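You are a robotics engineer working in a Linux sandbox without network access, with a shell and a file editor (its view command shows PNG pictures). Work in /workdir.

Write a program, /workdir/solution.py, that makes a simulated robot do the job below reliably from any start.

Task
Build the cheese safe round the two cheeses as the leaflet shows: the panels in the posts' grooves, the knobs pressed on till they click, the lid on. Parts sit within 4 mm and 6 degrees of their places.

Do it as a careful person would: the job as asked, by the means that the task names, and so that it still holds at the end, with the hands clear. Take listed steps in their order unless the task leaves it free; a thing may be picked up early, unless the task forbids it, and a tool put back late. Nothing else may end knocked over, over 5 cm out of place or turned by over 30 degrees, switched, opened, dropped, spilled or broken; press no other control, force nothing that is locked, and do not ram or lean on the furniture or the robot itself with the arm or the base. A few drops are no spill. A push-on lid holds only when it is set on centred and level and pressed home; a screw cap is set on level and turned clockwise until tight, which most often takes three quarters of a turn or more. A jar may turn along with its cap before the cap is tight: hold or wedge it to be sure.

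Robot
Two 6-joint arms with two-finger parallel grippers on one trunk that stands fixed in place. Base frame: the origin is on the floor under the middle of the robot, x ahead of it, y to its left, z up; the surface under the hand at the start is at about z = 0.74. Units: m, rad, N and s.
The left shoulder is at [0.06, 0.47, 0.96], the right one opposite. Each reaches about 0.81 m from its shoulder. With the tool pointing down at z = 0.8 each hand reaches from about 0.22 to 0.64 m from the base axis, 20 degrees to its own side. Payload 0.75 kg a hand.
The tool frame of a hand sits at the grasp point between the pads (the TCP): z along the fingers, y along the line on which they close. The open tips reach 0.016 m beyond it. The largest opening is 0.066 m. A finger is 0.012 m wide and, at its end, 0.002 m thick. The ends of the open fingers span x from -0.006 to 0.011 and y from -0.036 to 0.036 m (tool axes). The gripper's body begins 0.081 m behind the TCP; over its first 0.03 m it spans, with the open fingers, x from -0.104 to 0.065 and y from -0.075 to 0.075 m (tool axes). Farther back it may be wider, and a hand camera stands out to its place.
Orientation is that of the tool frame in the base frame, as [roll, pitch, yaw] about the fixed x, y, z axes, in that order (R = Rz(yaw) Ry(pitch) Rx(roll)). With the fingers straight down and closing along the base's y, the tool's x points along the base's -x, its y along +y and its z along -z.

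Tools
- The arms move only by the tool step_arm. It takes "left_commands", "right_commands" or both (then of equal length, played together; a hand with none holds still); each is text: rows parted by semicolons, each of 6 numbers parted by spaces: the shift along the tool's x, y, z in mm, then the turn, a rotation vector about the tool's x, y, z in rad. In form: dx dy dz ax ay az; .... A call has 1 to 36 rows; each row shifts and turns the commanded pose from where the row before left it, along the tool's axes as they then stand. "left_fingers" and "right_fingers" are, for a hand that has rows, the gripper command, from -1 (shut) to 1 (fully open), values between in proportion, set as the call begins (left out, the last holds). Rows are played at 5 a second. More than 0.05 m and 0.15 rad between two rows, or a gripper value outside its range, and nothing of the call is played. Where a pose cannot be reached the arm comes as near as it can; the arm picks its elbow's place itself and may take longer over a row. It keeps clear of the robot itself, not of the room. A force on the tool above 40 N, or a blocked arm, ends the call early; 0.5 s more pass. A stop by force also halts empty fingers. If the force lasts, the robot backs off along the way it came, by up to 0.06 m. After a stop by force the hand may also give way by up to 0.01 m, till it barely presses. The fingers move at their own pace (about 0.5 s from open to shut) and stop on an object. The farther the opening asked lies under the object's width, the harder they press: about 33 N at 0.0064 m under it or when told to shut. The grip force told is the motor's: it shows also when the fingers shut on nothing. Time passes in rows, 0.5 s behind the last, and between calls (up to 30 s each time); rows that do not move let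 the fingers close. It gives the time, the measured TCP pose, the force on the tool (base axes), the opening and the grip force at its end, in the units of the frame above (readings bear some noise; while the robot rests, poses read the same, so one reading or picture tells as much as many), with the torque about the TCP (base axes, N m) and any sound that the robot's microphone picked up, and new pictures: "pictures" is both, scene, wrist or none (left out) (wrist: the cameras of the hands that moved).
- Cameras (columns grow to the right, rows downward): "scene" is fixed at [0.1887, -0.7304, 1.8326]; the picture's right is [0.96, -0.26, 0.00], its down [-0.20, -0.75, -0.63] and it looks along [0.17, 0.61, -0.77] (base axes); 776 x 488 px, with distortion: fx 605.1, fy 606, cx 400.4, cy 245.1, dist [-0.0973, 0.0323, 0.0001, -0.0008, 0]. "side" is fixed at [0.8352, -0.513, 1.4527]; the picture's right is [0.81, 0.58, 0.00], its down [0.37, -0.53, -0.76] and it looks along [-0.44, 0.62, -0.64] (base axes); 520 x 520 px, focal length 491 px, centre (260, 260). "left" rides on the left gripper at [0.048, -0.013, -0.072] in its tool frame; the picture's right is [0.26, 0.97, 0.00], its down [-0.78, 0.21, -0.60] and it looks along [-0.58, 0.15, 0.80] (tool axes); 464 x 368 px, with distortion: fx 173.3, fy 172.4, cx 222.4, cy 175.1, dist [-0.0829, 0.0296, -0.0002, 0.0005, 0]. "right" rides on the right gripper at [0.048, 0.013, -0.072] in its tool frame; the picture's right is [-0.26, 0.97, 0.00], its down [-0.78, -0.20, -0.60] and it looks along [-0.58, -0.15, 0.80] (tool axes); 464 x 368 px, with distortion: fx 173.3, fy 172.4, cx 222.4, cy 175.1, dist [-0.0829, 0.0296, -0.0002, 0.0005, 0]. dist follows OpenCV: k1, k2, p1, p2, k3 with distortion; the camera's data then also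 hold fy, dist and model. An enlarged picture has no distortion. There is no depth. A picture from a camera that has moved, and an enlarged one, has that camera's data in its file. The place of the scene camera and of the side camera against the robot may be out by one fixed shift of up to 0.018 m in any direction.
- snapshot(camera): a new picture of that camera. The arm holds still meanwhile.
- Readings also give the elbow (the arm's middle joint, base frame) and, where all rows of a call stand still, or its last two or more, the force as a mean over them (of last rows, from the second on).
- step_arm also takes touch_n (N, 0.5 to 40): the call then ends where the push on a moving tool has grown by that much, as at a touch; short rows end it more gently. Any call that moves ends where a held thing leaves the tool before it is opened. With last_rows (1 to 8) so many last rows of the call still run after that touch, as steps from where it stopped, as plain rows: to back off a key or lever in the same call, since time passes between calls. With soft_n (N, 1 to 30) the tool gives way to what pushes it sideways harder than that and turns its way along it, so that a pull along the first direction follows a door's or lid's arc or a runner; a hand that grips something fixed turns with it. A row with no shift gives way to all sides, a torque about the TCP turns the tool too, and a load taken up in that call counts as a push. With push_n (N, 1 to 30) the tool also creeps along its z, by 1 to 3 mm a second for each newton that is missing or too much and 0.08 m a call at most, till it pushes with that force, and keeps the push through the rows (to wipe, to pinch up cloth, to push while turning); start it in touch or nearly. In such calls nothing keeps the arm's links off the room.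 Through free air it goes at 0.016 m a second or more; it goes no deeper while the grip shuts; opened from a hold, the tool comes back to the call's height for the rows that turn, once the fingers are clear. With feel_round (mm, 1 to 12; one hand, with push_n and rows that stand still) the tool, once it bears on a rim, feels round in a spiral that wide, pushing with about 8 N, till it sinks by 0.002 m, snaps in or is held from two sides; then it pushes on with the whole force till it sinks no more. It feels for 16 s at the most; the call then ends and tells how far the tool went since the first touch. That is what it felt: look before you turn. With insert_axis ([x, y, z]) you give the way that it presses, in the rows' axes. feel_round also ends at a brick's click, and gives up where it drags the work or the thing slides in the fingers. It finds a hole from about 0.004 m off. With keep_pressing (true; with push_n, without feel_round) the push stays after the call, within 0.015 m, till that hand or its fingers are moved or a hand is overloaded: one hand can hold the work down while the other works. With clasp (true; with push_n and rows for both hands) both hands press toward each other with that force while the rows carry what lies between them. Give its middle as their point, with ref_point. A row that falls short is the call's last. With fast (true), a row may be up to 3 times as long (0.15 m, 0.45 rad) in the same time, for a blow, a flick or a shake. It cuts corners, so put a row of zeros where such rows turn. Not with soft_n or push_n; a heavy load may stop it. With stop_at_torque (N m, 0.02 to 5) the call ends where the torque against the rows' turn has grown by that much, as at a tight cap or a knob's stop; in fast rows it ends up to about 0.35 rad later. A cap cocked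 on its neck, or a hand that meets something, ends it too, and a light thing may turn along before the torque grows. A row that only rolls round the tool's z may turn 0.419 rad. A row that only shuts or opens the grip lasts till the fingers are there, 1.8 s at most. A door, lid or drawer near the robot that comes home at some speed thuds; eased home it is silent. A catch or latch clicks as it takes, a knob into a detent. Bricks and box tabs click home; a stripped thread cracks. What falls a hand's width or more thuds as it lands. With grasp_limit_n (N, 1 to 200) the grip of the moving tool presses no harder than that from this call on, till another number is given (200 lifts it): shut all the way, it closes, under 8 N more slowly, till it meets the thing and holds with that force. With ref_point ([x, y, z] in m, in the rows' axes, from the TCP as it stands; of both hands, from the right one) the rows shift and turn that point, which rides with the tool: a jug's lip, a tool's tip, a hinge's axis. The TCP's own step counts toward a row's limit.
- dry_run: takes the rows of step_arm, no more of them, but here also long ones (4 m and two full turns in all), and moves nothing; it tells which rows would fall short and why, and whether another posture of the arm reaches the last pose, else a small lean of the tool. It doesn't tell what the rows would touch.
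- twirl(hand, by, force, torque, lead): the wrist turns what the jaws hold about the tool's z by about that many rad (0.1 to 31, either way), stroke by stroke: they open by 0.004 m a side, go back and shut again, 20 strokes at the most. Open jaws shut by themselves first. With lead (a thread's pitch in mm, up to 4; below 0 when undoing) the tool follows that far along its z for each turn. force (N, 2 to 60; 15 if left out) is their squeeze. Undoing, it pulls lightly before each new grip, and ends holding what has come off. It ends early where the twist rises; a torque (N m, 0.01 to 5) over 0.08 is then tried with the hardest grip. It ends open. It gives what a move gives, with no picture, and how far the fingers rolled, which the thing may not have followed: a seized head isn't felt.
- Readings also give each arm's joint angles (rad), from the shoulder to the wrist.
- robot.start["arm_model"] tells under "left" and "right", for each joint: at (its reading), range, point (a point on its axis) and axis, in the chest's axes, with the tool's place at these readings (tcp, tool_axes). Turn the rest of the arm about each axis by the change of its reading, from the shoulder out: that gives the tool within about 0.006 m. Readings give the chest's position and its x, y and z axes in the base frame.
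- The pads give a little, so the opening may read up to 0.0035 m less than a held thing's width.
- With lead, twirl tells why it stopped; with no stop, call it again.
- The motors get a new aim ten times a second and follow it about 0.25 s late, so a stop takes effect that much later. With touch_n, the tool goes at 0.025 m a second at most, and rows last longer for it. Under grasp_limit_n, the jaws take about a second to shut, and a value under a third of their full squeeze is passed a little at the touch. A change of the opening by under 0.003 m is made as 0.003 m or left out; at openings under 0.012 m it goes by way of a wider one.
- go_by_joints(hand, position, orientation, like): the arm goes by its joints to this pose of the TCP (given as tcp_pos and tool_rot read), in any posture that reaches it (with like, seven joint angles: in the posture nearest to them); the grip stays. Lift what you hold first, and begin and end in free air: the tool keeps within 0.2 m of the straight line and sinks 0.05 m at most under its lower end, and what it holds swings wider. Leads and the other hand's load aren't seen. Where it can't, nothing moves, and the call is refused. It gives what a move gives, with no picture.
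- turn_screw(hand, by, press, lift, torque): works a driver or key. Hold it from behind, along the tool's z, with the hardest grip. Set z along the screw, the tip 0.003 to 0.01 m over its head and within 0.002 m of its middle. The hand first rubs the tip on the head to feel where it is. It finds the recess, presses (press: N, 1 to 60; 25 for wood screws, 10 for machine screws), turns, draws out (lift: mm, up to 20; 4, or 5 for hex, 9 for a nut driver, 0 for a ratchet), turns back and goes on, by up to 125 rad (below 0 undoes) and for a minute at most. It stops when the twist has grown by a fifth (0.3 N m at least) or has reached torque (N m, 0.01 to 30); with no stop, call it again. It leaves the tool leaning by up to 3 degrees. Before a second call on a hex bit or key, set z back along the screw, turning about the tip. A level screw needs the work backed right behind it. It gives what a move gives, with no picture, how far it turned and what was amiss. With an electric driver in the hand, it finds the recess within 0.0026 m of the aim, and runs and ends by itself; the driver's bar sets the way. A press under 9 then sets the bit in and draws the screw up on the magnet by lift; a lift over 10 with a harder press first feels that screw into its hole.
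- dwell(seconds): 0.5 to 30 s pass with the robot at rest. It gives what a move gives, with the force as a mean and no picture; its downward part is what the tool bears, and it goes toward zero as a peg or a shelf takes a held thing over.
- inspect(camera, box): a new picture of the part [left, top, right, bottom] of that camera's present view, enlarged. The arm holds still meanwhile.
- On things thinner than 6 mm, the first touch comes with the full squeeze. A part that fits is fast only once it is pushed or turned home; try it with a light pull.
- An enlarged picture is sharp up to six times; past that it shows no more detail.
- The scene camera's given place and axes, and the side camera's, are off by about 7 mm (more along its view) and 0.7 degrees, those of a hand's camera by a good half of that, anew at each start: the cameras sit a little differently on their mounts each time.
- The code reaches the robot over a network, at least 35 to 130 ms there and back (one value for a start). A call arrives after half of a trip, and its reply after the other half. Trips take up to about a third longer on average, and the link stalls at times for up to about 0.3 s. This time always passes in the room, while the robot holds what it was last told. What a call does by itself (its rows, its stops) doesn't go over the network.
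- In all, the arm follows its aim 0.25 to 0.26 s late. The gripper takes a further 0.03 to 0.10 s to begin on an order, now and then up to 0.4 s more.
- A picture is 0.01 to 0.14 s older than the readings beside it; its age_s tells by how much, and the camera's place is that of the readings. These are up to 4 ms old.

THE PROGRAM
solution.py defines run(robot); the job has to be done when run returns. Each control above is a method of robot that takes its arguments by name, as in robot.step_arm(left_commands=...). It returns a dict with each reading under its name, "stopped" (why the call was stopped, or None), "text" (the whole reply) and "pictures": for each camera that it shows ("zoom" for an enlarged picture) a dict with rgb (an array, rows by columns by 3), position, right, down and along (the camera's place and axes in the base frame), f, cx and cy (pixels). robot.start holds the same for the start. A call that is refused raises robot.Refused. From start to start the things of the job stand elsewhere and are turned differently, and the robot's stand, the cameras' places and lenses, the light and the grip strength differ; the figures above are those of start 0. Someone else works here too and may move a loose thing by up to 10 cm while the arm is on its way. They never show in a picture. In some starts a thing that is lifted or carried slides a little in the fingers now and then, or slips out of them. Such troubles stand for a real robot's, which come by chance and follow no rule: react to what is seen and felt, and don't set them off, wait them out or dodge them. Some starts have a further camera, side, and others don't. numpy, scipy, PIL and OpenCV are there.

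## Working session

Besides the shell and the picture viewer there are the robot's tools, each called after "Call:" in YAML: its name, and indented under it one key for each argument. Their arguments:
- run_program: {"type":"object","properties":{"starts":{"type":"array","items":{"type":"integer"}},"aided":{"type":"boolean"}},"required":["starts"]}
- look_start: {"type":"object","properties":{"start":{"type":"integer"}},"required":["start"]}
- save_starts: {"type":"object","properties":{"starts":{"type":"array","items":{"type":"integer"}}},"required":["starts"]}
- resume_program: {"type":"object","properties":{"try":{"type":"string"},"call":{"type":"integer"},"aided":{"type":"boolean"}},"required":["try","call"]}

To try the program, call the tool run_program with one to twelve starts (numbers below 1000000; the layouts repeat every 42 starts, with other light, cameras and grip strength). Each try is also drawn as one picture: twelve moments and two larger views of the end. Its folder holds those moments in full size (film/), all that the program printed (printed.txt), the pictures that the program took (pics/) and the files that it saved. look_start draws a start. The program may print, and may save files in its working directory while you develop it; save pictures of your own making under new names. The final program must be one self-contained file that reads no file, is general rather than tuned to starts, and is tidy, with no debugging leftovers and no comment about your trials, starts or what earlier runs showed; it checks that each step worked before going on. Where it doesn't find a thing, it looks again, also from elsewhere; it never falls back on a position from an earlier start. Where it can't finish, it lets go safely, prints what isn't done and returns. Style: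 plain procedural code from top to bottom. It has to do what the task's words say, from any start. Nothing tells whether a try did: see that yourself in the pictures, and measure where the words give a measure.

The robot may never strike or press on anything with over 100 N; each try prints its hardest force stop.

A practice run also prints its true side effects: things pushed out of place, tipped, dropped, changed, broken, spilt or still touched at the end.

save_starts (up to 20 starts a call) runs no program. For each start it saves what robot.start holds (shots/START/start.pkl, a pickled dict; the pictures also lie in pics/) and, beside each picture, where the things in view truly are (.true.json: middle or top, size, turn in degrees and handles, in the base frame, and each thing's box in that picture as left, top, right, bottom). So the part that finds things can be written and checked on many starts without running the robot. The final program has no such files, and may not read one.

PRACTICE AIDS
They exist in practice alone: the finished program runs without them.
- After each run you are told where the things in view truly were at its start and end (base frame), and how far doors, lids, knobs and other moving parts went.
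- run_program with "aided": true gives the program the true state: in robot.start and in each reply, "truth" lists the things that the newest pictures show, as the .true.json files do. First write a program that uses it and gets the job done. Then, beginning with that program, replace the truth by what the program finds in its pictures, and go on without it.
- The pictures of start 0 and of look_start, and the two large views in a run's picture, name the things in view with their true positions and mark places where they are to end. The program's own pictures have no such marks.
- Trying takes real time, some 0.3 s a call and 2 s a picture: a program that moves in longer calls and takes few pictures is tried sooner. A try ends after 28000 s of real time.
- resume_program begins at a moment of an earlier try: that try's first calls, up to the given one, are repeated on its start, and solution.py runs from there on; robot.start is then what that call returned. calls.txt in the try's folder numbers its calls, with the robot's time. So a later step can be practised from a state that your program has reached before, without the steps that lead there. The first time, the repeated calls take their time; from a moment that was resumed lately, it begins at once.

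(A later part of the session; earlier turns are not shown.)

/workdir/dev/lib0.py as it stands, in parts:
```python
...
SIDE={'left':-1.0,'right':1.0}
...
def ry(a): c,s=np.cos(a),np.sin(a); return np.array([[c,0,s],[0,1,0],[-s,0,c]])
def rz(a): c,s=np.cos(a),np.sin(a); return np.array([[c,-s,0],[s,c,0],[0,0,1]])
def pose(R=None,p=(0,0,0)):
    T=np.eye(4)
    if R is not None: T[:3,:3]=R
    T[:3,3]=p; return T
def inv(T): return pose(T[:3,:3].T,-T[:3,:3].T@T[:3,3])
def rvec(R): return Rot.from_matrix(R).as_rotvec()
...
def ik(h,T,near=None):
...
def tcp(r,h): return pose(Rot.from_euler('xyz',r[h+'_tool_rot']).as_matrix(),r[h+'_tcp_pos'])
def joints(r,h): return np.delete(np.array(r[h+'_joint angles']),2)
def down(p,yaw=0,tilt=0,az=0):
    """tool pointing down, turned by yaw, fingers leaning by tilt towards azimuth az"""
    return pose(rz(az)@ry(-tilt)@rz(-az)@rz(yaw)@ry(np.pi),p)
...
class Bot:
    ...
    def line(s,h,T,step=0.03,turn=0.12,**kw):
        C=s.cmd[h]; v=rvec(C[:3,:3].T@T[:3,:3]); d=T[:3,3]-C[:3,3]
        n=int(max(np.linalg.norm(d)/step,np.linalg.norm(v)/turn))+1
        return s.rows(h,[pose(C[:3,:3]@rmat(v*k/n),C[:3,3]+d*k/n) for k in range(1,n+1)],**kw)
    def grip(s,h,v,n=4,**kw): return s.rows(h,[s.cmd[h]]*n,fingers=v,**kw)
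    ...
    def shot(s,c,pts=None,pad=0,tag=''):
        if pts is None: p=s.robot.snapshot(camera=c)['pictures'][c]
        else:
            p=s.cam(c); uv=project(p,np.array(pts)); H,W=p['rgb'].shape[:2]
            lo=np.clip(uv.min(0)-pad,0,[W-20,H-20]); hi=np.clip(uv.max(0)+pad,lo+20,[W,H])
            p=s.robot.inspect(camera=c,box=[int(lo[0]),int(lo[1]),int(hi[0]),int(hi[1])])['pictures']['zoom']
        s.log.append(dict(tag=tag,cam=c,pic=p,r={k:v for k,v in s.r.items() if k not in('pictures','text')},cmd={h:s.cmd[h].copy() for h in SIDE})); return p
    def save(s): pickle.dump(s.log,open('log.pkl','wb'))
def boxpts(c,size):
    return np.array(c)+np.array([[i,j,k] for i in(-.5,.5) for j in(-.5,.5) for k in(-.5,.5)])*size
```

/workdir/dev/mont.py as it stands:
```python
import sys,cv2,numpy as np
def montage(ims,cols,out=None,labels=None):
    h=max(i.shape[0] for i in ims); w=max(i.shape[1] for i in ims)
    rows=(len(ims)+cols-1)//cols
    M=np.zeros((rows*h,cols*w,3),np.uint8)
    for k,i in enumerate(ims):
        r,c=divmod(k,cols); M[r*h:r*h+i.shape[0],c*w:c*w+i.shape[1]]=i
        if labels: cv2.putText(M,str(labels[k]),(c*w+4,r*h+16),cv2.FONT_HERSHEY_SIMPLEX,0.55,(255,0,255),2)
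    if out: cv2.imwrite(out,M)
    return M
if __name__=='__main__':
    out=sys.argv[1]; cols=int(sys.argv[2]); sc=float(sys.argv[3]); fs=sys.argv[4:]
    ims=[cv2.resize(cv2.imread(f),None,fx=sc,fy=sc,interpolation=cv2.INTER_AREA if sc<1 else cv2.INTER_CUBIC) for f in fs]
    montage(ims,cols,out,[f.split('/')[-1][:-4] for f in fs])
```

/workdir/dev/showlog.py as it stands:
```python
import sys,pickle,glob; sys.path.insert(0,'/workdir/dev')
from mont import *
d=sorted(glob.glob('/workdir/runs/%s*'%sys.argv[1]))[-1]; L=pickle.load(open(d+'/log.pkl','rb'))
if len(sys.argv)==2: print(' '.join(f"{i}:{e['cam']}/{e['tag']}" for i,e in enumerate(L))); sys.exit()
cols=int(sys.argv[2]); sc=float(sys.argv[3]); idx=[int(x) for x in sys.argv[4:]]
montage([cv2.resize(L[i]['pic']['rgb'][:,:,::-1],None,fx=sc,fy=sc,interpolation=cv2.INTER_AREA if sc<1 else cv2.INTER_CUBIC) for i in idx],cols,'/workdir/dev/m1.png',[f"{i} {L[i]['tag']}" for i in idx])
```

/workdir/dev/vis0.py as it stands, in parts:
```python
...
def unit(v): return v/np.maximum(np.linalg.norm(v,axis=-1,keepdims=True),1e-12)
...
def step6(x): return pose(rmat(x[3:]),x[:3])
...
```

```bash
cd /workdir/dev; cat > t4.py <<'EOF'
from vis0 import *
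out=pickle.load(open('cal.pkl','rb')); np.set_printoptions(linewidth=200,suppress=True,precision=2)
def chain(h,q):
    s=SIDE[h]; p0=np.array([0.06,-0.47*s,0.96]); R1=rz(s*q[0]); R2=R1@ry(q[1]); p2=p0+R2@[0.05955,0,0.3]; R3=R2@ry(q[2]); p3=p2+R3@[0,0,0.3]
    R4=R3@rz(s*q[3]); R5=R4@ry(q[4]); R6=R5@rz(s*q[5]); p4=p3+R6@[0,0,.1998]
    return np.array([p0,p0,p2,p3,p3,p3]),np.array([[0,0,s],R1[:,1],R1[:,1],s*R3[:,2],R4[:,1],s*R6[:,2]]),pose(R6,p4)
def grav(h,q):
    P,A,T=chain(h,q); ms=[(0.8,(P[1]+P[2])/2+0.2*(P[2]-P[1]),1),(0.8,(P[2]+P[3])/2,2),(0.9,P[3]+T[:3,2]*0.09-T[:3,0]*0.01,5)]
    return np.array([sum(A[j]@np.cross(c-P[j],[0,0,-9.81*m]) for m,c,k in ms if k>=j) for j in range(6)])
def run(s,h,terms,verbose=False):
    O=[o for o in out[s]['obs'] if o['cam']==h]; B=out[s]['B']
    Q=[ik(h,tcp(o['r'],h),joints(o['r'],h)) for o in O]; G=[grav(h,q) for q in Q]; Ct=inv(tcp(O[0]['r'],h))@O[0]['C']
    Qc=[ik(h,o['cmd'][h],q) for o,q in zip(O,Q)]; S=[np.sign(a-b) for a,b in zip(Q,[Q[0]]+Q[:-1])]
    n={'off':6,'eye':6,'base':3,'grav':6,'back':6,'dir':6,'root':6,'scale':6,'sin':12,'len':3}; pr={'off':.05,'eye':[.004]*3+[.007]*3,'base':[.0003,.0003,.005],'grav':.02,'back':.02,'dir':.02,'root':[.004]*3+[.01]*3,'scale':.02,'sin':.02,'len':.003}
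    P=np.concatenate([np.ones(n[t])*pr[t] for t in terms])
    def split(x):
        d={t:np.zeros(n[t]) for t in n}; i=0
        for t in terms: d[t]=x[i:i+n[t]]; i+=n[t]
        return d
    def errs(x):
        d=split(x); E=[]
        for o,q,g,sg in zip(O,Q,G,S):
            qt=q+d['off']+d['grav']*g+d['back']*np.tanh(g/0.05)+d['dir']*sg+d['scale']*q+d['sin'][:6]*np.sin(q)+d['sin'][6:]*np.cos(q); sh=pose(None,[.06,-.47*SIDE[h],.96])
            Pj,A,T=chain(h,qt); T[:3,3]+=d['len']@unit(np.array([Pj[2]-Pj[1],Pj[3]-Pj[2],T[:3,2]]))
            C=sh@step6(d['root'])@inv(sh)@T@Ct@step6(d['eye']); Cm=B@pose(rz(d['base'][2]),[*d['base'][:2],0])@inv(o['M'])
            E.append(np.r_[(Cm-C)[:3,3]*1000,np.degrees(rvec(Cm[:3,:3]@C[:3,:3].T))])
        return np.array(E)
    r=least_squares(lambda x:np.r_[(errs(x)/[1,1,1,.2,.2,.2]).ravel(),x/P],np.zeros(len(P)),loss='soft_l1',x_scale=P); E=errs(r.x)
    print(s,h,terms[3:],1.48*np.median(np.abs(E),0))
    if verbose:
        for t,v in split(r.x).items():
            if t in terms: print('     ',t,v*1000)
    return E,Q,G
if __name__=='__main__':
  for s in (2,5):
    for h in SIDE:
        for terms in ([],['grav'],['back'],['grav','back'],['grav','back','dir'],['grav','back','root'],['grav','back','scale'],['grav','back','sin']): run(s,h,['off','eye','base']+terms,terms==['grav','back'])
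EOF
time python3 t4.py
```

```text
2 left [] [0.53 1.04 0.59 0.2  0.19 0.1 ]
2 left ['grav'] [0.44 1.03 0.47 0.12 0.12 0.06]
2 left ['back'] [0.49 1.04 0.54 0.14 0.1  0.06]
2 left ['grav', 'back'] [0.43 1.04 0.47 0.12 0.12 0.06]
      off [ 19.33   0.26  -4.   -62.81  18.82 -31.21]
      eye [ 4.08 -0.05 10.31 -6.97 -0.67 -0.34]
      base [-2.52 -0.53 -2.18]
      grav [-0.    0.15 -0.33  6.29  6.6   0.5 ]
      back [-0.    1.72 -0.64  0.22 -0.14  0.08]
2 left ['grav', 'back', 'dir'] [0.43 1.03 0.48 0.12 0.13 0.06]
2 left ['grav', 'back', 'root'] [0.4  0.81 0.64 0.09 0.09 0.06]
2 left ['grav', 'back', 'scale'] [0.53 0.92 0.45 0.13 0.12 0.07]
2 left ['grav', 'back', 'sin'] [0.5  0.92 0.52 0.14 0.13 0.07]
2 right [] [0.93 0.36 0.86 0.12 0.11 0.06]
2 right ['grav'] [1.11 0.28 0.83 0.1  0.09 0.06]
2 right ['back'] [0.84 0.35 0.82 0.11 0.11 0.06]
2 right ['grav', 'back'] [1.11 0.28 0.83 0.11 0.09 0.06]
      off [  2.99   6.05  -4.2  -16.28  41.16  32.47]
      eye [ 2.16 -1.6   1.59  4.26 -1.37 -0.71]
      base [ 0.62 -4.22 -8.89]
      grav [ 0.   -0.25 -0.83  4.55  2.67 -1.18]
      back [ 0.    0.96 -0.67  0.11 -0.05  0.03]
2 right ['grav', 'back', 'dir'] [0.95 0.37 0.92 0.1  0.1  0.06]
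2 right ['grav', 'back', 'root'] [0.52 0.38 0.56 0.07 0.08 0.06]
2 right ['grav', 'back', 'scale'] [0.89 0.44 0.87 0.08 0.1  0.07]
2 right ['grav', 'back', 'sin'] [0.94 0.39 0.95 0.09 0.08 0.07]
5 left [] [0.44 0.57 0.73 0.2  0.11 0.1 ]
5 left ['grav'] [0.4  0.58 0.7  0.13 0.08 0.13]
5 left ['back'] [0.44 0.58 0.8  0.12 0.08 0.12]
5 left ['grav', 'back'] [0.39 0.59 0.68 0.13 0.09 0.14]
      off [-16.26  -1.87  -7.65  73.04 -48.62  21.6 ]
      eye [ 0.77  2.32  4.15  0.58 -1.32 -1.62]
      base [ 6.47  7.42 -4.73]
      grav [-0.    0.04  2.25 -3.59 -4.51  0.39]
      back [ 0.   -0.29 -1.21 -0.33  0.42 -1.7 ]
5 left ['grav', 'back', 'dir'] [0.39 0.61 0.61 0.12 0.07 0.1 ]
5 left ['grav', 'back', 'root'] [0.41 0.44 0.43 0.07 0.09 0.09]
5 left ['grav', 'back', 'scale'] [0.36 0.49 0.59 0.11 0.08 0.12]
5 left ['grav', 'back', 'sin'] [0.41 0.52 0.6  0.11 0.1  0.12]
5 right [] [0.5  0.6  0.65 0.1  0.12 0.1 ]
5 right ['grav'] [0.51 0.6  0.53 0.11 0.09 0.08]
5 right ['back'] [0.48 0.63 0.64 0.1  0.11 0.09]
5 right ['grav', 'back'] [0.52 0.58 0.58 0.12 0.1  0.08]
      off [-11.88  -5.33  -1.87  65.1  -23.88 -14.09]
      eye [ -0.48  -2.61 -13.58   0.05   5.33   3.17]
      base [-6.57  0.38  3.14]
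      grav [ 0.   -0.01  2.33 -2.04 -4.36  0.42]
      back [ 0.   -0.85 -0.3  -0.77 -0.57 -0.86]
5 right ['grav', 'back', 'dir'] [0.57 0.55 0.62 0.1  0.08 0.08]
5 right ['grav', 'back', 'root'] [0.56 0.39 0.45 0.1  0.09 0.08]
5 right ['grav', 'back', 'scale'] [0.49 0.57 0.65 0.12 0.1  0.08]
5 right ['grav', 'back', 'sin'] [0.46 0.59 0.67 0.12 0.08 0.07]
real	1m11.057s
user	1m15.514s
sys	0m0.076s
```

```bash
cd /workdir/dev; cat > t5.py <<'EOF'
from t4 import *
def run2(s,h,terms,verbose=False):
    O=[o for o in out[s]['obs'] if o['cam']==h and o['frac']>0.7]; B=out[s]['B']
    Q=[ik(h,tcp(o['r'],h),joints(o['r'],h)) for o in O]; G=[grav(h,q) for q in Q]; Ct=inv(tcp(O[0]['r'],h))@O[0]['C']
    S=[np.sign(a-b) for a,b in zip(Q,[Q[0]]+Q[:-1])]
    W=[np.linalg.cholesky(np.linalg.inv(np.linalg.inv(o['H'])*9+np.diag([.0002]*3+[.0005]*3)**2)).T for o in O]
    n={'off':6,'eye':6,'grav':6,'back':6,'dir':6,'rootp':3,'rootr':3,'scale':6,'sin':12,'len':3,'shift':3}; pr={'off':.05,'eye':[.004,.004,.008]+[.007]*3,'grav':.01,'back':.01,'dir':.01,'rootp':.01,'rootr':.01,'scale':.02,'sin':.02,'len':.005,'shift':0.01}
    P=np.concatenate([np.ones(n[t])*pr[t] for t in terms])
    def split(x):
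        d={t:np.zeros(n[t]) for t in n}; i=0
        for t in terms: d[t]=x[i:i+n[t]]; i+=n[t]
        return d
    def errs(x):
        d=split(x); E=[]; sh=pose(None,[.06,-.47*SIDE[h],.96]); R=sh@step6(np.r_[d['rootp'],d['rootr']])@inv(sh); Ce=Ct@step6(d['eye'])
        for o,q,g,sg in zip(O,Q,G,S):
            qt=q+d['off']+d['grav']*g+d['back']*np.tanh(g/0.05)+d['dir']*sg+d['scale']*q+d['sin'][:6]*np.sin(q)+d['sin'][6:]*np.cos(q)
            Pj,A,T=chain(h,qt); T[:3,3]+=d['len']@unit(np.array([Pj[2]-Pj[1],Pj[3]-Pj[2],T[:3,2]]))
            D=inv(inv(R@T@Ce)@B)@o['M']; E.append(np.r_[D[:3,3],rvec(D[:3,:3])])
        return np.array(E)
    f=lambda x:np.r_[np.einsum('nij,nj->ni',W,errs(x)).ravel(),x/P]
    r=least_squares(f,np.zeros(len(P)),loss='soft_l1',f_scale=2,x_scale=P,max_nfev=12); E=errs(r.x)
    print(s,h,terms[3:],1.48*np.median(np.abs(E),0)*([1000]*3+[57.3]*3),'cost %.0f'%r.cost)
    if verbose: print('     ',{t:np.round(v*1000,1).tolist() for t,v in split(r.x).items() if t in terms})
for s in (2,5,14):
    for h in SIDE:
        for terms in ([],['rootr'],['rootr','grav'],['rootr','grav','len'],['rootr','grav','back'],['rootr','grav','dir'],['rootr','grav','scale']): run2(s,h,['off','eye','rootp']+terms,terms==['rootr','grav'])
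EOF
time python3 t5.py
```

```text
2 left [] [0.35 0.39 0.43 0.25 0.29 0.14] cost 193
2 left ['rootr'] [0.34 0.42 0.43 0.21 0.24 0.13] cost 165
2 left ['rootr', 'grav'] [0.27 0.45 0.39 0.12 0.24 0.12] cost 124
      {'off': [17.2, -2.4, -5.4, -61.8, 20.5, -30.0], 'eye': [3.2, 1.6, 8.8, -5.1, 1.3, 1.2], 'grav': [-0.0, 0.3, -0.1, 0.6, 0.3, 0.0], 'rootp': [1.4, -3.2, -3.1], 'rootr': [2.6, 0.5, -0.7]}
2 left ['rootr', 'grav', 'len'] [0.28 0.46 0.39 0.11 0.22 0.12] cost 116
2 left ['rootr', 'grav', 'back'] [0.29 0.4  0.39 0.12 0.24 0.1 ] cost 120
2 left ['rootr', 'grav', 'dir'] [0.3  0.38 0.38 0.12 0.26 0.13] cost 138
2 left ['rootr', 'grav', 'scale'] [0.29 0.43 0.37 0.13 0.24 0.09] cost 122
2 right [] [0.35 0.36 0.68 0.42 0.31 0.21] cost 245
2 right ['rootr'] [0.36 0.33 0.39 0.1  0.06 0.05] cost 94
2 right ['rootr', 'grav'] [0.37 0.53 0.59 0.41 0.41 0.32] cost 282
      {'off': [2.1, 10.2, -6.1, -20.5, 41.7, 25.8], 'eye': [1.0, -1.2, 0.1, 2.1, 0.2, 0.6], 'grav': [-0.0, -0.4, -0.8, 0.2, 0.5, 0.0], 'rootp': [3.3, 3.0, -0.8], 'rootr': [0.4, 1.5, 0.1]}
2 right ['rootr', 'grav', 'len'] [0.4  0.54 0.56 0.29 0.24 0.16] cost 182
2 right ['rootr', 'grav', 'back'] [0.31 0.44 0.61 0.31 0.31 0.22] cost 216
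2 right ['rootr', 'grav', 'dir'] [0.39 0.5  0.55 0.38 0.33 0.26] cost 240
2 right ['rootr', 'grav', 'scale'] [0.24 0.35 0.35 0.1  0.07 0.05] cost 86
5 left [] [0.58 0.35 0.61 0.11 0.25 0.11] cost 199
5 left ['rootr'] [0.5  0.41 0.55 0.07 0.11 0.09] cost 162
5 left ['rootr', 'grav'] [0.78 0.72 1.09 0.28 0.22 0.18] cost 442
      {'off': [-16.6, -7.2, 1.1, 72.8, -44.9, 24.0], 'eye': [-0.1, 2.0, 2.3, -2.4, -0.1, -0.6], 'grav': [0.0, 0.4, -0.3, 1.0, -0.5, -0.0], 'rootp': [-6.0, 4.2, -1.0], 'rootr': [0.0, 0.9, 0.7]}
5 left ['rootr', 'grav', 'len'] [0.28 0.52 0.41 0.12 0.16 0.11] cost 194
5 left ['rootr', 'grav', 'back'] [0.81 0.63 0.98 0.44 0.29 0.19] cost 526
5 left ['rootr', 'grav', 'dir'] [0.66 0.67 0.61 0.07 0.14 0.1 ] cost 243
5 left ['rootr', 'grav', 'scale'] [0.54 0.42 0.41 0.12 0.12 0.11] cost 184
5 right [] [0.44 0.41 0.46 0.1  0.17 0.13] cost 104
5 right ['rootr'] [0.31 0.36 0.36 0.07 0.06 0.09] cost 84
5 right ['rootr', 'grav'] [0.68 0.49 0.53 0.27 0.28 0.11] cost 259
      {'off': [-15.5, -13.6, 5.0, 64.2, -25.0, -14.6], 'eye': [0.9, -2.3, -11.7, 3.5, 2.0, 1.0], 'grav': [0.0, 0.5, 1.0, 0.7, 0.7, -0.0], 'rootp': [-2.6, -5.5, 0.4], 'rootr': [1.2, 0.6, -0.6]}
5 right ['rootr', 'grav', 'len'] [0.78 0.52 0.57 0.28 0.29 0.12] cost 207
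5 right ['rootr', 'grav', 'back'] [0.69 0.5  0.55 0.27 0.27 0.11] cost 223
5 right ['rootr', 'grav', 'dir'] [0.63 0.36 0.45 0.24 0.21 0.12] cost 156
5 right ['rootr', 'grav', 'scale'] [0.51 0.39 0.42 0.23 0.21 0.09] cost 165
14 left [] [0.42 0.46 0.62 0.24 0.19 0.07] cost 330
14 left ['rootr'] [0.58 0.59 0.55 0.16 0.17 0.06] cost 289
14 left ['rootr', 'grav'] [0.44 0.3  0.44 0.15 0.16 0.06] cost 245
      {'off': [0.1, 5.0, -11.6, 4.0, 64.4, -47.1], 'eye': [1.8, -0.1, -5.0, 3.7, 0.4, 1.1], 'grav': [-0.0, 0.0, -1.0, 3.7, 2.9, -0.1], 'rootp': [9.0, 2.2, -2.0], 'rootr': [-0.9, 3.9, -0.0]}
14 left ['rootr', 'grav', 'len'] [0.59 0.46 0.48 0.16 0.16 0.07] cost 257
14 left ['rootr', 'grav', 'back'] [0.42 0.39 0.46 0.13 0.13 0.06] cost 232
14 left ['rootr', 'grav', 'dir'] [0.3  0.5  0.39 0.18 0.16 0.05] cost 254
14 left ['rootr', 'grav', 'scale'] [0.65 0.56 0.45 0.13 0.17 0.1 ] cost 299
14 right [] [0.26 0.34 0.48 0.29 0.14 0.09] cost 155
14 right ['rootr'] [1.08 0.53 0.52 0.14 0.17 0.1 ] cost 279
14 right ['rootr', 'grav'] [1.47 0.92 1.14 0.38 0.32 0.09] cost 621
      {'off': [21.2, 9.0, -7.0, -63.2, -20.4, 112.9], 'eye': [-1.2, -2.1, -4.8, 3.2, -2.7, 1.0], 'grav': [-0.0, 0.3, -1.3, 1.3, 0.2, -0.0], 'rootp': [-4.9, 4.6, -2.7], 'rootr': [-0.0, 1.9, 0.8]}
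14 right ['rootr', 'grav', 'len'] [0.6  0.5  0.68 0.37 0.33 0.16] cost 324
14 right ['rootr', 'grav', 'back'] [0.41 0.41 0.44 0.12 0.14 0.07] cost 147
14 right ['rootr', 'grav', 'dir'] [0.57 0.58 0.26 0.14 0.12 0.07] cost 180
14 right ['rootr', 'grav', 'scale'] [0.74 0.39 2.47 0.63 0.47 0.17] cost 643
real	0m36.928s
user	0m37.007s
sys	0m0.048s
```

```bash
cd /workdir
cd dev; cat > t6.py <<'EOF'
from lib0 import *
import json
np.set_printoptions(linewidth=200,suppress=True,precision=2)
SH={h:np.array([.06,-.47*s,.96]) for h,s in SIDE.items()}
def need(h,p,azs,offs=(0,),lim=0.59):
    for tl in range(0,91,5):
        for az in azs:
            for o in offs:
                u=np.array([np.cos(az),np.sin(az),0]); t=np.radians(tl)
                w=p-u*o*min(tl/30,1)-0.2*(u*np.sin(t)+[0,0,-np.cos(t)])
                if np.linalg.norm(w-SH[h])<lim: return tl
    return 99
def site(c,yaw):
    A=yaw+np.arange(4)*np.pi/2; out={}
    for h in SIDE:
        out[h+'post']=[need(h,np.r_[c+(rz(a)@[.085,.085,0])[:2],0.905],A) for a in A]
        out[h+'pan']=[need(h,np.r_[c+(rz(a)@[.085,0,0])[:2],1.0],[a+np.pi/2,a-np.pi/2],(0.03,)) for a in A]
    return out
for s in range(40):
    d=json.load(open(f'/workdir/shots/{s}/pics/000_scene.true.json'))['things']; get=lambda n:[t for t in d if n in t['name']]
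    c=np.array(get('base')[0]['centre'][:2]); yaw=np.radians((get('base')[0]['yaw']+45)%90-45); o=site(c,yaw)
    pk={h:[need(h,np.r_[t['centre'][:2],0.88],np.radians([t['yaw'],t['yaw']+180]),(0.03,)) for t in get('panel')] for h in SIDE}
    rad=lambda h,t:need(h,np.r_[t['centre'][:2],0.78],[np.arctan2(t['centre'][1]-SH[h][1],t['centre'][0]-.06)])
    f=lambda v:' '.join('%2d'%x for x in v)
    print('%2d'%s,c,'post L',f(o['leftpost']),'R',f(o['rightpost']),'| pan L',f(o['leftpan']),'R',f(o['rightpan']),'| rack L',f(pk['left']),'| chs R',f([rad('right',t) for t in get('cheese')]),'lid',f([rad(h,get('lid')[0]) for h in SIDE]))
EOF
python3 t6.py
```

```text
 0 [0.49 0.13] post L  0  0  0 45 R 99 99 20 99 | pan L 30  0  0 25 R 99 99 45 50 | rack L 20 25 25 30 | chs R 50  0  0 lid 99 20
 1 [0.55 0.2 ] post L 10  0  0 40 R 99 99 70 99 | pan L 50  0  0 25 R 99 99 99 99 | rack L  0  0  5 15 | chs R 99  0  0 lid 55 25
 2 [0.49 0.15] post L  0  0  0 40 R 99 99 30 99 | pan L 25  0  0 25 R 99 99 55 55 | rack L 10 15 25 30 | chs R 60  0  0 lid 65 20
 3 [0.5 0.1] post L 15  0  0 45 R 99 70 10 50 | pan L 75  0  0 25 R 85 99 35 55 | rack L 25 35 50 99 | chs R 40  0  0 lid 99 10
 4 [0.48 0.17] post L  0  0  0 25 R 99 99 30 99 | pan L 25  0  0 10 R 99 99 55 99 | rack L 20 25 30 35 | chs R 99 10  0 lid 99 15
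 5 [0.44 0.05] post L  5  0  5 50 R 99 35  0 30 | pan L 30  0  0 40 R 55 99 15 15 | rack L 25 30 35 45 | chs R 20  0  0 lid 99  0
 6 [0.52 0.15] post L 10  0  0 45 R 99 99 35 99 | pan L 45  0  0 25 R 99 99 60 75 | rack L 20 20 25 30 | chs R 99  0 30 lid 60 20
 7 [0.49 0.18] post L  5  0  0 25 R 99 99 35 99 | pan L 45  0  0 10 R 99 99 60 99 | rack L  0  5 15 20 | chs R 99 20  0 lid 45 30
 8 [0.49 0.14] post L  5  0  0 35 R 99 99 20 99 | pan L 35  0  0 20 R 99 99 45 60 | rack L 15 20 30 40 | chs R 55  0  0 lid 99 30
 9 [0.47 0.16] post L  0  0  0 25 R 99 99 25 99 | pan L 25  0  0 10 R 99 99 50 75 | rack L 15 20 25 35 | chs R 60  0  0 lid 50 30
10 [0.5 0.2] post L  0  0  0 25 R 99 99 45 99 | pan L 30  0  0 10 R 99 99 70 99 | rack L  0  5 10 15 | chs R 99  0 20 lid 40 30
11 [0.49 0.04] post L 15  0 25 75 R 99 40  0 40 | pan L 45  5 10 99 R 99 85 20 20 | rack L 45 55 75 99 | chs R 25  0  0 lid 99  5
12 [0.49 0.1 ] post L 10  0  0 50 R 99 65 10 65 | pan L 50  0  0 30 R 99 99 35 45 | rack L 20 25 25 30 | chs R 40  0  0 lid 65  5
13 [0.49 0.11] post L  5  0  0 45 R 99 65 10 70 | pan L 40  0  0 30 R 99 99 35 45 | rack L 20 25 30 45 | chs R 40  0  0 lid 99 10
14 [0.5 0. ] post L 30  0 30 99 R 99 35  0 30 | pan L 75 15 15 85 R 70 99 15 15 | rack L 50 60 99 99 | chs R 20  0  0 lid 99  0
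15 [0.49 0.06] post L 15  0 15 80 R 99 45  0 45 | pan L 55  5  0 45 R 99 99 25 25 | rack L 30 35 40 50 | chs R 30  0  0 lid 99 25
16 [0.5  0.15] post L  5  0  0 35 R 99 99 25 99 | pan L 35  0  0 20 R 99 99 50 75 | rack L 10 15 20 25 | chs R 65  0  0 lid 99  0
17 [0.57 0.14] post L 20  0 10 70 R 99 99 45 99 | pan L 90  5  0 40 R 99 99 75 85 | rack L 15 25 30 45 | chs R 99  0 30 lid 99 20
18 [0.54 0.05] post L 30  0 25 99 R 99 60 10 60 | pan L 80 15 15 65 R 99 99 35 35 | rack L 35 45 55 75 | chs R 40  0  0 lid 99  0
19 [0.55 0.  ] post L 45  0 45 99 R 99 45  0 50 | pan L 99 25 25 99 R 99 99 30 25 | rack L 60 65 75 99 | chs R 30  0  0 lid 99 15
20 [0.5  0.24] post L  0  0  0 15 R 99 99 55 99 | pan L 30  0  0  0 R 99 99 99 99 | rack L  0  5 10 20 | chs R 99  0  0 lid 40 40
21 [0.56 0.01] post L 45  0 45 99 R 99 50  5 55 | pan L 99 25 25 99 R 99 99 30 30 | rack L 55 70 99 99 | chs R 35  0  0 lid 99  5
22 [0.51 0.04] post L 25  0 25 99 R 99 45  0 45 | pan L 60 10 10 65 R 99 99 25 25 | rack L 35 40 50 70 | chs R 30  0  0 lid 99  5
23 [0.55 0.14] post L 15  0 10 70 R 99 99 40 99 | pan L 50  0  0 45 R 99 99 75 65 | rack L 20 25 30 35 | chs R 99  0  0 lid 75 20
24 [0.47 0.17] post L  0  0  0 20 R 99 99 25 65 | pan L 25  0  0  5 R 99 99 50 99 | rack L 10 15 20 25 | chs R 60  0  0 lid 99 20
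25 [0.47 0.04] post L 10  0 15 65 R 99 40  0 35 | pan L 40  0  0 50 R 75 99 20 20 | rack L 35 40 45 55 | chs R 20  0  0 lid 99 10
26 [0.49 0.15] post L  0  0  0 35 R 99 99 25 99 | pan L 30  0  0 20 R 99 99 50 70 | rack L 10 15 20 25 | chs R 60  0  0 lid 50 20
27 [0.5  0.01] post L 30  0 25 99 R 99 40  0 30 | pan L 99 15 15 55 R 60 99 20 20 | rack L 40 45 55 70 | chs R 20  0  0 lid 99  0
28 [0.48 0.04] post L 20  0 15 80 R 99 40  0 35 | pan L 60  5  5 45 R 65 99 20 25 | rack L 50 60 99 99 | chs R 25  0  0 lid 99 10
29 [0.54 0.05] post L 30  0 25 99 R 99 60  5 60 | pan L 99 15 15 60 R 99 99 35 35 | rack L 45 50 55 65 | chs R 40  0  0 lid 99  0
30 [0.47 0.14] post L  0  0  0 30 R 99 99 20 99 | pan L 25  0  0 15 R 99 99 40 55 | rack L 10 15 20 30 | chs R 50  0  0 lid 75 35
31 [0.43 0.08] post L  0  0  0 35 R 99 45  0 30 | pan L 25  0  0 25 R 55 99 20 25 | rack L 25 30 35 45 | chs R 25  0  0 lid 65  0
32 [0.47 0.15] post L  0  0  0 30 R 99 99 20 99 | pan L 25  0  0 15 R 99 99 45 60 | rack L 10 15 25 35 | chs R 55  0  0 lid 99 20
33 [0.44 0.1 ] post L  0  0  0 35 R 99 50  0 45 | pan L 20  0  0 20 R 75 99 25 30 | rack L 15 20 25 35 | chs R 30  0  0 lid 99 35
34 [0.48 0.16] post L  0  0  0 30 R 99 99 25 99 | pan L 30  0  0 15 R 99 99 50 75 | rack L 15 20 30 40 | chs R 60  0  0 lid 99 25
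35 [0.48 0.03] post L 15  0 20 99 R 99 35  0 30 | pan L 50  5  5 65 R 75 99 15 15 | rack L 45 55 99 99 | chs R 20  0  0 lid 99 15
36 [0.5  0.16] post L  5  0  0 30 R 99 99 30 99 | pan L 50  0  0 15 R 99 99 55 99 | rack L 10 15 25 30 | chs R 99  0  0 lid 99 20
37 [0.49 0.15] post L  0  0  0 35 R 99 99 25 99 | pan L 25  0  0 20 R 99 99 50 60 | rack L 10 15 25 30 | chs R 60  0  0 lid 65 25
38 [0.51 0.12] post L 10  0  0 45 R 99 99 20 99 | pan L 55  0  0 25 R 99 99 45 60 | rack L 25 30 35 50 | chs R 50  0  0 lid 99 20
39 [0.48 0.17] post L  0  0  0 25 R 99 99 25 99 | pan L 25  0  0 10 R 99 99 50 99 | rack L  5 10 20 30 | chs R 65  0  5 lid 60 40
```

```bash
cd /workdir; cat > solution.py <<'EOF'
import sys; sys.path.insert(0,'/workdir/dev')
from lib0 import *
def run(robot):
    b=Bot(robot); tr=robot.start['truth']
    get=lambda n:[t for t in tr if n in t['name']]
    b.log.append(dict(tag='truth',cam='',truth=tr))
    park={'right':down([0.2,-0.4,1.05]),'left':down([0.2,0.35,1.05])}
    for h in SIDE: b.line(h,park[h])
    def zoom(P,r,tag,cams=('scene','side')):
        for c in cams: b.shot(c,boxpts(P,[r]*3),6,tag=tag)
    def up(T,d): return pose(None,[0,0,d])@T
    def pick(h,T,tag,f=1):
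        b.line(h,up(T,0.15),fingers=f); b.line(h,up(T,0.05)); b.shot(h,boxpts(T[:3,3],[.05]*3),10,tag=tag+'pre'); b.line(h,T,step=.015); r=b.grip(h,-1); print(tag,r[h+'_gripper_width'],r[h+'_contact_force'])
        b.line(h,up(T,0.05),step=.01); b.shot(h,tag=tag+'held')
    def put(h,T,f=1): b.line(h,up(T,0.15)); b.line(h,up(T,0.002),step=.015); b.grip(h,f); b.line(h,up(T,0.15))
    def ymod(t): return np.radians((t['yaw']+45)%90-45)
    t=get('base')[0]; c=np.array(t['centre']); yb=ymod(t)
    for k in range(4): zoom(c+rz(yb+k*np.pi/2)@[.08,.08,.01],.03,'socket')
    t=get('frame')[0]; cf=np.array(t['centre']); yf=ymod(t); zoom(cf,.15,'frame')
    for k in range(2): zoom(cf+rz(yf+k*np.pi/2)@[.08,.08,.0],.03,'fhole')
    for t in get('post'): zoom(np.array(t['centre'])+[0,0,.055],.03,'ptop')
    for n in ('saucer','cheese','knob','lid'): zoom(get(n)[0]['centre'],.03,n)
    # lid
    t=get('lid')[0]; T=down(np.r_[t['centre'][:2],0.772],0,0.45,0.65); pick('right',T,'lid')
    P=np.array([0.45,-0.15,1.1]); b.line('right',down(P,0,0.45,0.65))
    for tl,az in ((1.2,0.65),(2.0,0.65),(1.8,-0.3)):
        b.line('right',down(P,0,tl,az)); zoom(P,.13,'lidunder')
    b.line('right',down(P,0,0.45,0.65)); put('right',T)
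    t=get('panel')[1]; T=down(np.r_[t['centre'][:2],0.853],np.radians(t['yaw']%180)); pick('right',T,'panel',0)
    b.line('right',up(T,0.2)); zoom(T[:3,3]+[0,0,.14],.13,'panel'); zoom(T[:3,3]+[0,0,-.08],.13,'prack'); b.line('right',up(T,0.2)@pose(rz(-1.3))); zoom(T[:3,3]+[0,0,.14],.13,'panel')
    b.line('right',down([0.2,-0.4,1.1],1.5))
    # knob
    t=get('knob')[0]; T=down(np.r_[t['centre'][:2],0.762],0); pick('left',T,'knob',0.5)
    P=np.array([0.5,0.2,1.05]); b.line('left',down(P,0))
    for tl,az in ((1.2,-1.2),(2.0,-1.2),(2.1,-0.3)):
        b.line('left',down(P,0,tl,az)); zoom(P,.03,'knobunder')
    b.line('left',down(P,0)); put('left',T)
    # frame
    T=down(cf+rz(yf)@[0,.085,0.012],yf); pick('left',T,'frame'); zoom(cf+[0,0,.05],.15,'framelift'); b.line('left',up(T,0.2))
    # base drag
    T2=down([0.5,0.68,0.76],yf+np.pi/2); b.line('left',up(T2,0.3)); zoom(T2[:3,3]+[0,0,.3],.2,'framehigh'); put('left',pose(None,[0.1,0.05,0])@T)
    T=down(c+rz(yb)@[0,.088,0.016],yb); b.line('left',up(T,0.15)); b.line('left',T,step=.015); r=b.grip('left',-1); print('base',r['left_gripper_width'])
    for k in range(1,5): r=b.line('left',pose(None,[0.01*k,0.02*k,0])@T,step=.01); print(r['left_contact_force'])
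    b.grip('left',1); b.line('left',pose(None,[0.04,0.08,0.2])@T)
    b.save()
EOF

```

```text
(no output)
```

Call:
run_program:
  starts: [4]
  aided: true

```text
start 4: the program ran to its end; ended at 123 s after 118 calls; force stops 1, the hardest at 56 N; side effects: safe knob0 on the floor; picture: runs/007_start4/film.png
truly, at the start (base frame, m): cheese safe base middle [0.485, 0.172, 0.754], turned -91.0 degrees; grooved corner post middle [0.347, 0.518, 0.823], turned -80.0 degrees; grooved corner post middle [0.356, 0.463, 0.823], turned -170.0 degrees; grooved corner post middle [0.366, 0.408, 0.823], turned -170.0 degrees; grooved corner post middle [0.375, 0.353, 0.823], turned 10.0 degrees; gauze panel middle [0.32, -0.122, 0.802], turned -88.0 degrees; gauze panel middle [0.362, -0.121, 0.802], turned -88.0 degrees; gauze panel middle [0.404, -0.119, 0.802], turned -88.0 degrees; gauze panel middle [0.446, -0.117, 0.802], turned -88.0 degrees; small clay saucer middle [0.351, 0.67, 0.75], turned 25.0 degrees; small hard cheese middle [0.439, 0.026, 0.762], turned -4.0 degrees; small clay saucer middle [0.529, 0.57, 0.75], turned 94.0 degrees; small hard cheese middle [0.42, -0.378, 0.762], turned 129.0 degrees; top frame middle [0.556, 0.403, 0.746], turned -88.0 degrees; green safe lid middle [0.633, -0.197, 0.758], turned -1.0 degrees; red corner knob middle [0.33, 0.273, 0.751], turned -97.0 degrees
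truly, at the end (base frame, m): cheese safe base middle [0.512, 0.245, 0.754], turned -91.0 degrees; grooved corner post middle [0.347, 0.518, 0.823], turned -80.0 degrees; grooved corner post middle [0.356, 0.463, 0.823], turned -170.0 degrees; grooved corner post middle [0.366, 0.408, 0.823], turned -170.0 degrees; grooved corner post middle [0.375, 0.353, 0.823], turned 8.0 degrees; gauze panel middle [0.32, -0.122, 0.802], turned -88.0 degrees; gauze panel middle [0.362, -0.121, 0.802], turned -88.0 degrees; gauze panel middle [0.404, -0.119, 0.802], turned -88.0 degrees; gauze panel middle [0.446, -0.117, 0.802], turned -88.0 degrees; small clay saucer middle [0.351, 0.67, 0.75], turned 25.0 degrees; small hard cheese middle [0.439, 0.026, 0.762], turned -4.0 degrees; small clay saucer middle [0.529, 0.571, 0.75], turned 94.0 degrees; small hard cheese middle [0.42, -0.378, 0.762], turned 129.0 degrees; top frame middle [0.645, 0.467, 0.757], turned -87.0 degrees; green safe lid middle [0.622, -0.408, 0.758], turned 9.0 degrees; red corner knob middle [0.698, 0.913, 0.01], turned 135.0 degrees
lid 0.0264 [-3.7, -1.4, 7.1]
panel 0.0 [9.0, 9.6, -2.8]
knob 0.0208 [-2.0, 1.7, 6.0]
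STOP stopped in row 10 (left hand): the force on the tool passed its limit at 56 N (the readings are from after the stop); the commanded pose is now the measured one
frame 0.0294 [-5.6, -0.3, 3.8]
base 0.0227
[9.4, -7.3, 5.6]
[6.2, -5.6, 5.4]
[6.7, -5.1, 4.2]
[4.0, -2.6, 2.1]
```

```bash
cd /workdir; python3 dev/showlog.py 007
```

```text
0:/truth 1:scene/socket 2:side/socket 3:scene/socket 4:side/socket 5:scene/socket 6:side/socket 7:scene/socket 8:side/socket 9:scene/frame 10:side/frame 11:scene/fhole 12:side/fhole 13:scene/fhole 14:side/fhole 15:scene/ptop 16:side/ptop 17:scene/ptop 18:side/ptop 19:scene/ptop 20:side/ptop 21:scene/ptop 22:side/ptop 23:scene/saucer 24:side/saucer 25:scene/cheese 26:side/cheese 27:scene/knob 28:side/knob 29:scene/lid 30:side/lid 31:right/lidpre 32:right/lidheld 33:scene/lidunder 34:side/lidunder 35:scene/lidunder 36:side/lidunder 37:scene/lidunder 38:side/lidunder 39:right/panelpre 40:right/panelheld 41:scene/panel 42:side/panel 43:scene/prack 44:side/prack 45:scene/panel 46:side/panel 47:left/knobpre 48:left/knobheld 49:scene/knobunder 50:side/knobunder 51:scene/knobunder 52:side/knobunder 53:scene/knobunder 54:side/knobunder 55:left/framepre 56:left/frameheld 57:scene/framelift 58:side/framelift 59:scene/framehigh 60:side/framehigh
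```

View /workdir/runs/007_start4/film.png

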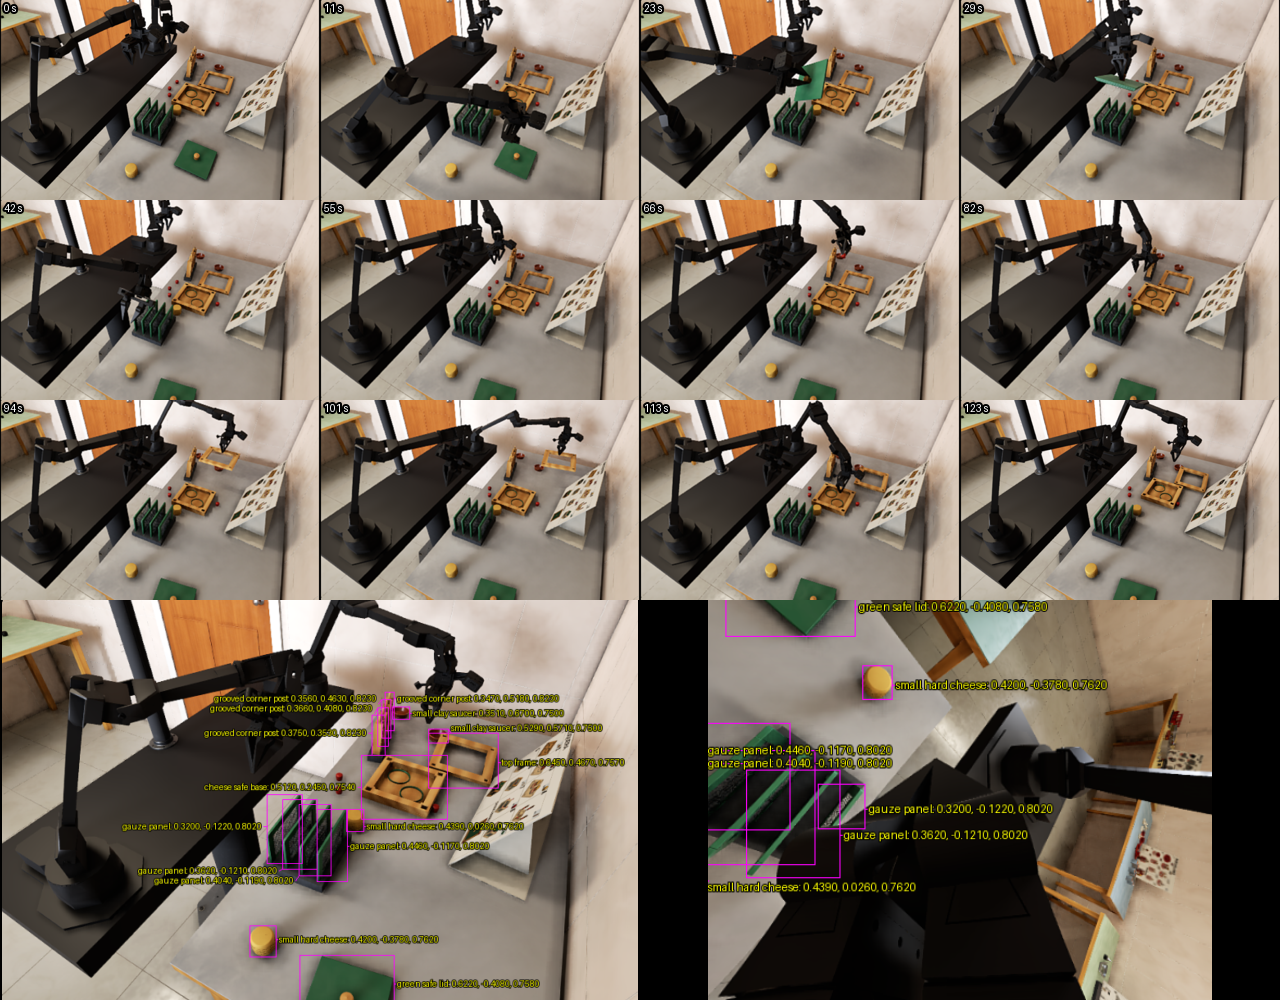

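```bash
cd /workdir; python3 dev/showlog.py 007 4 0.52 32 35 36 37 39 40 48 49 51 56 57 59
```

```text
(no output)
```

View /workdir/dev/m1.png

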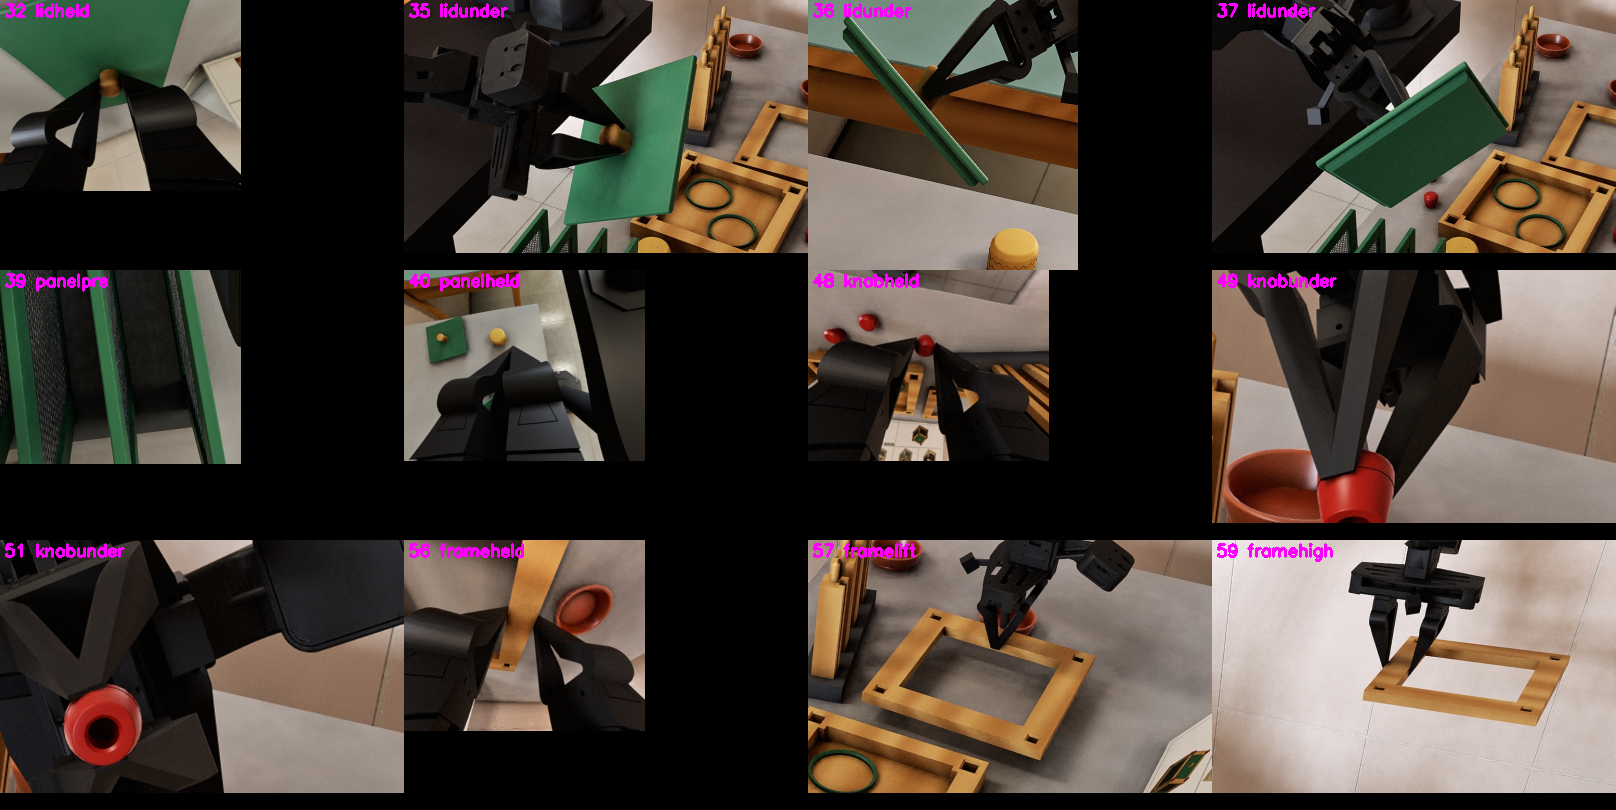

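```bash
cd /workdir
python3 - <<'EOF'
import sys,pickle; sys.path.insert(0,'dev')
from mont import *
L=pickle.load(open('runs/007_start4/log.pkl','rb'))
def cr(i,s=2.0,w=130):
    a=L[i]['pic']['rgb'][:,:,::-1]; H,W=a.shape[:2]; return cv2.resize(a[H//2-w:H//2+w,W//2-w:W//2+w],(416,416),interpolation=cv2.INTER_CUBIC)
idx=[1,2,11,12,15,16,21,22,23,24,27,30]
montage([cr(i,w=170 if i in(23,24) else 120) for i in idx],4,'dev/m1.png',idx)
EOF
```

```text
(no output)
```

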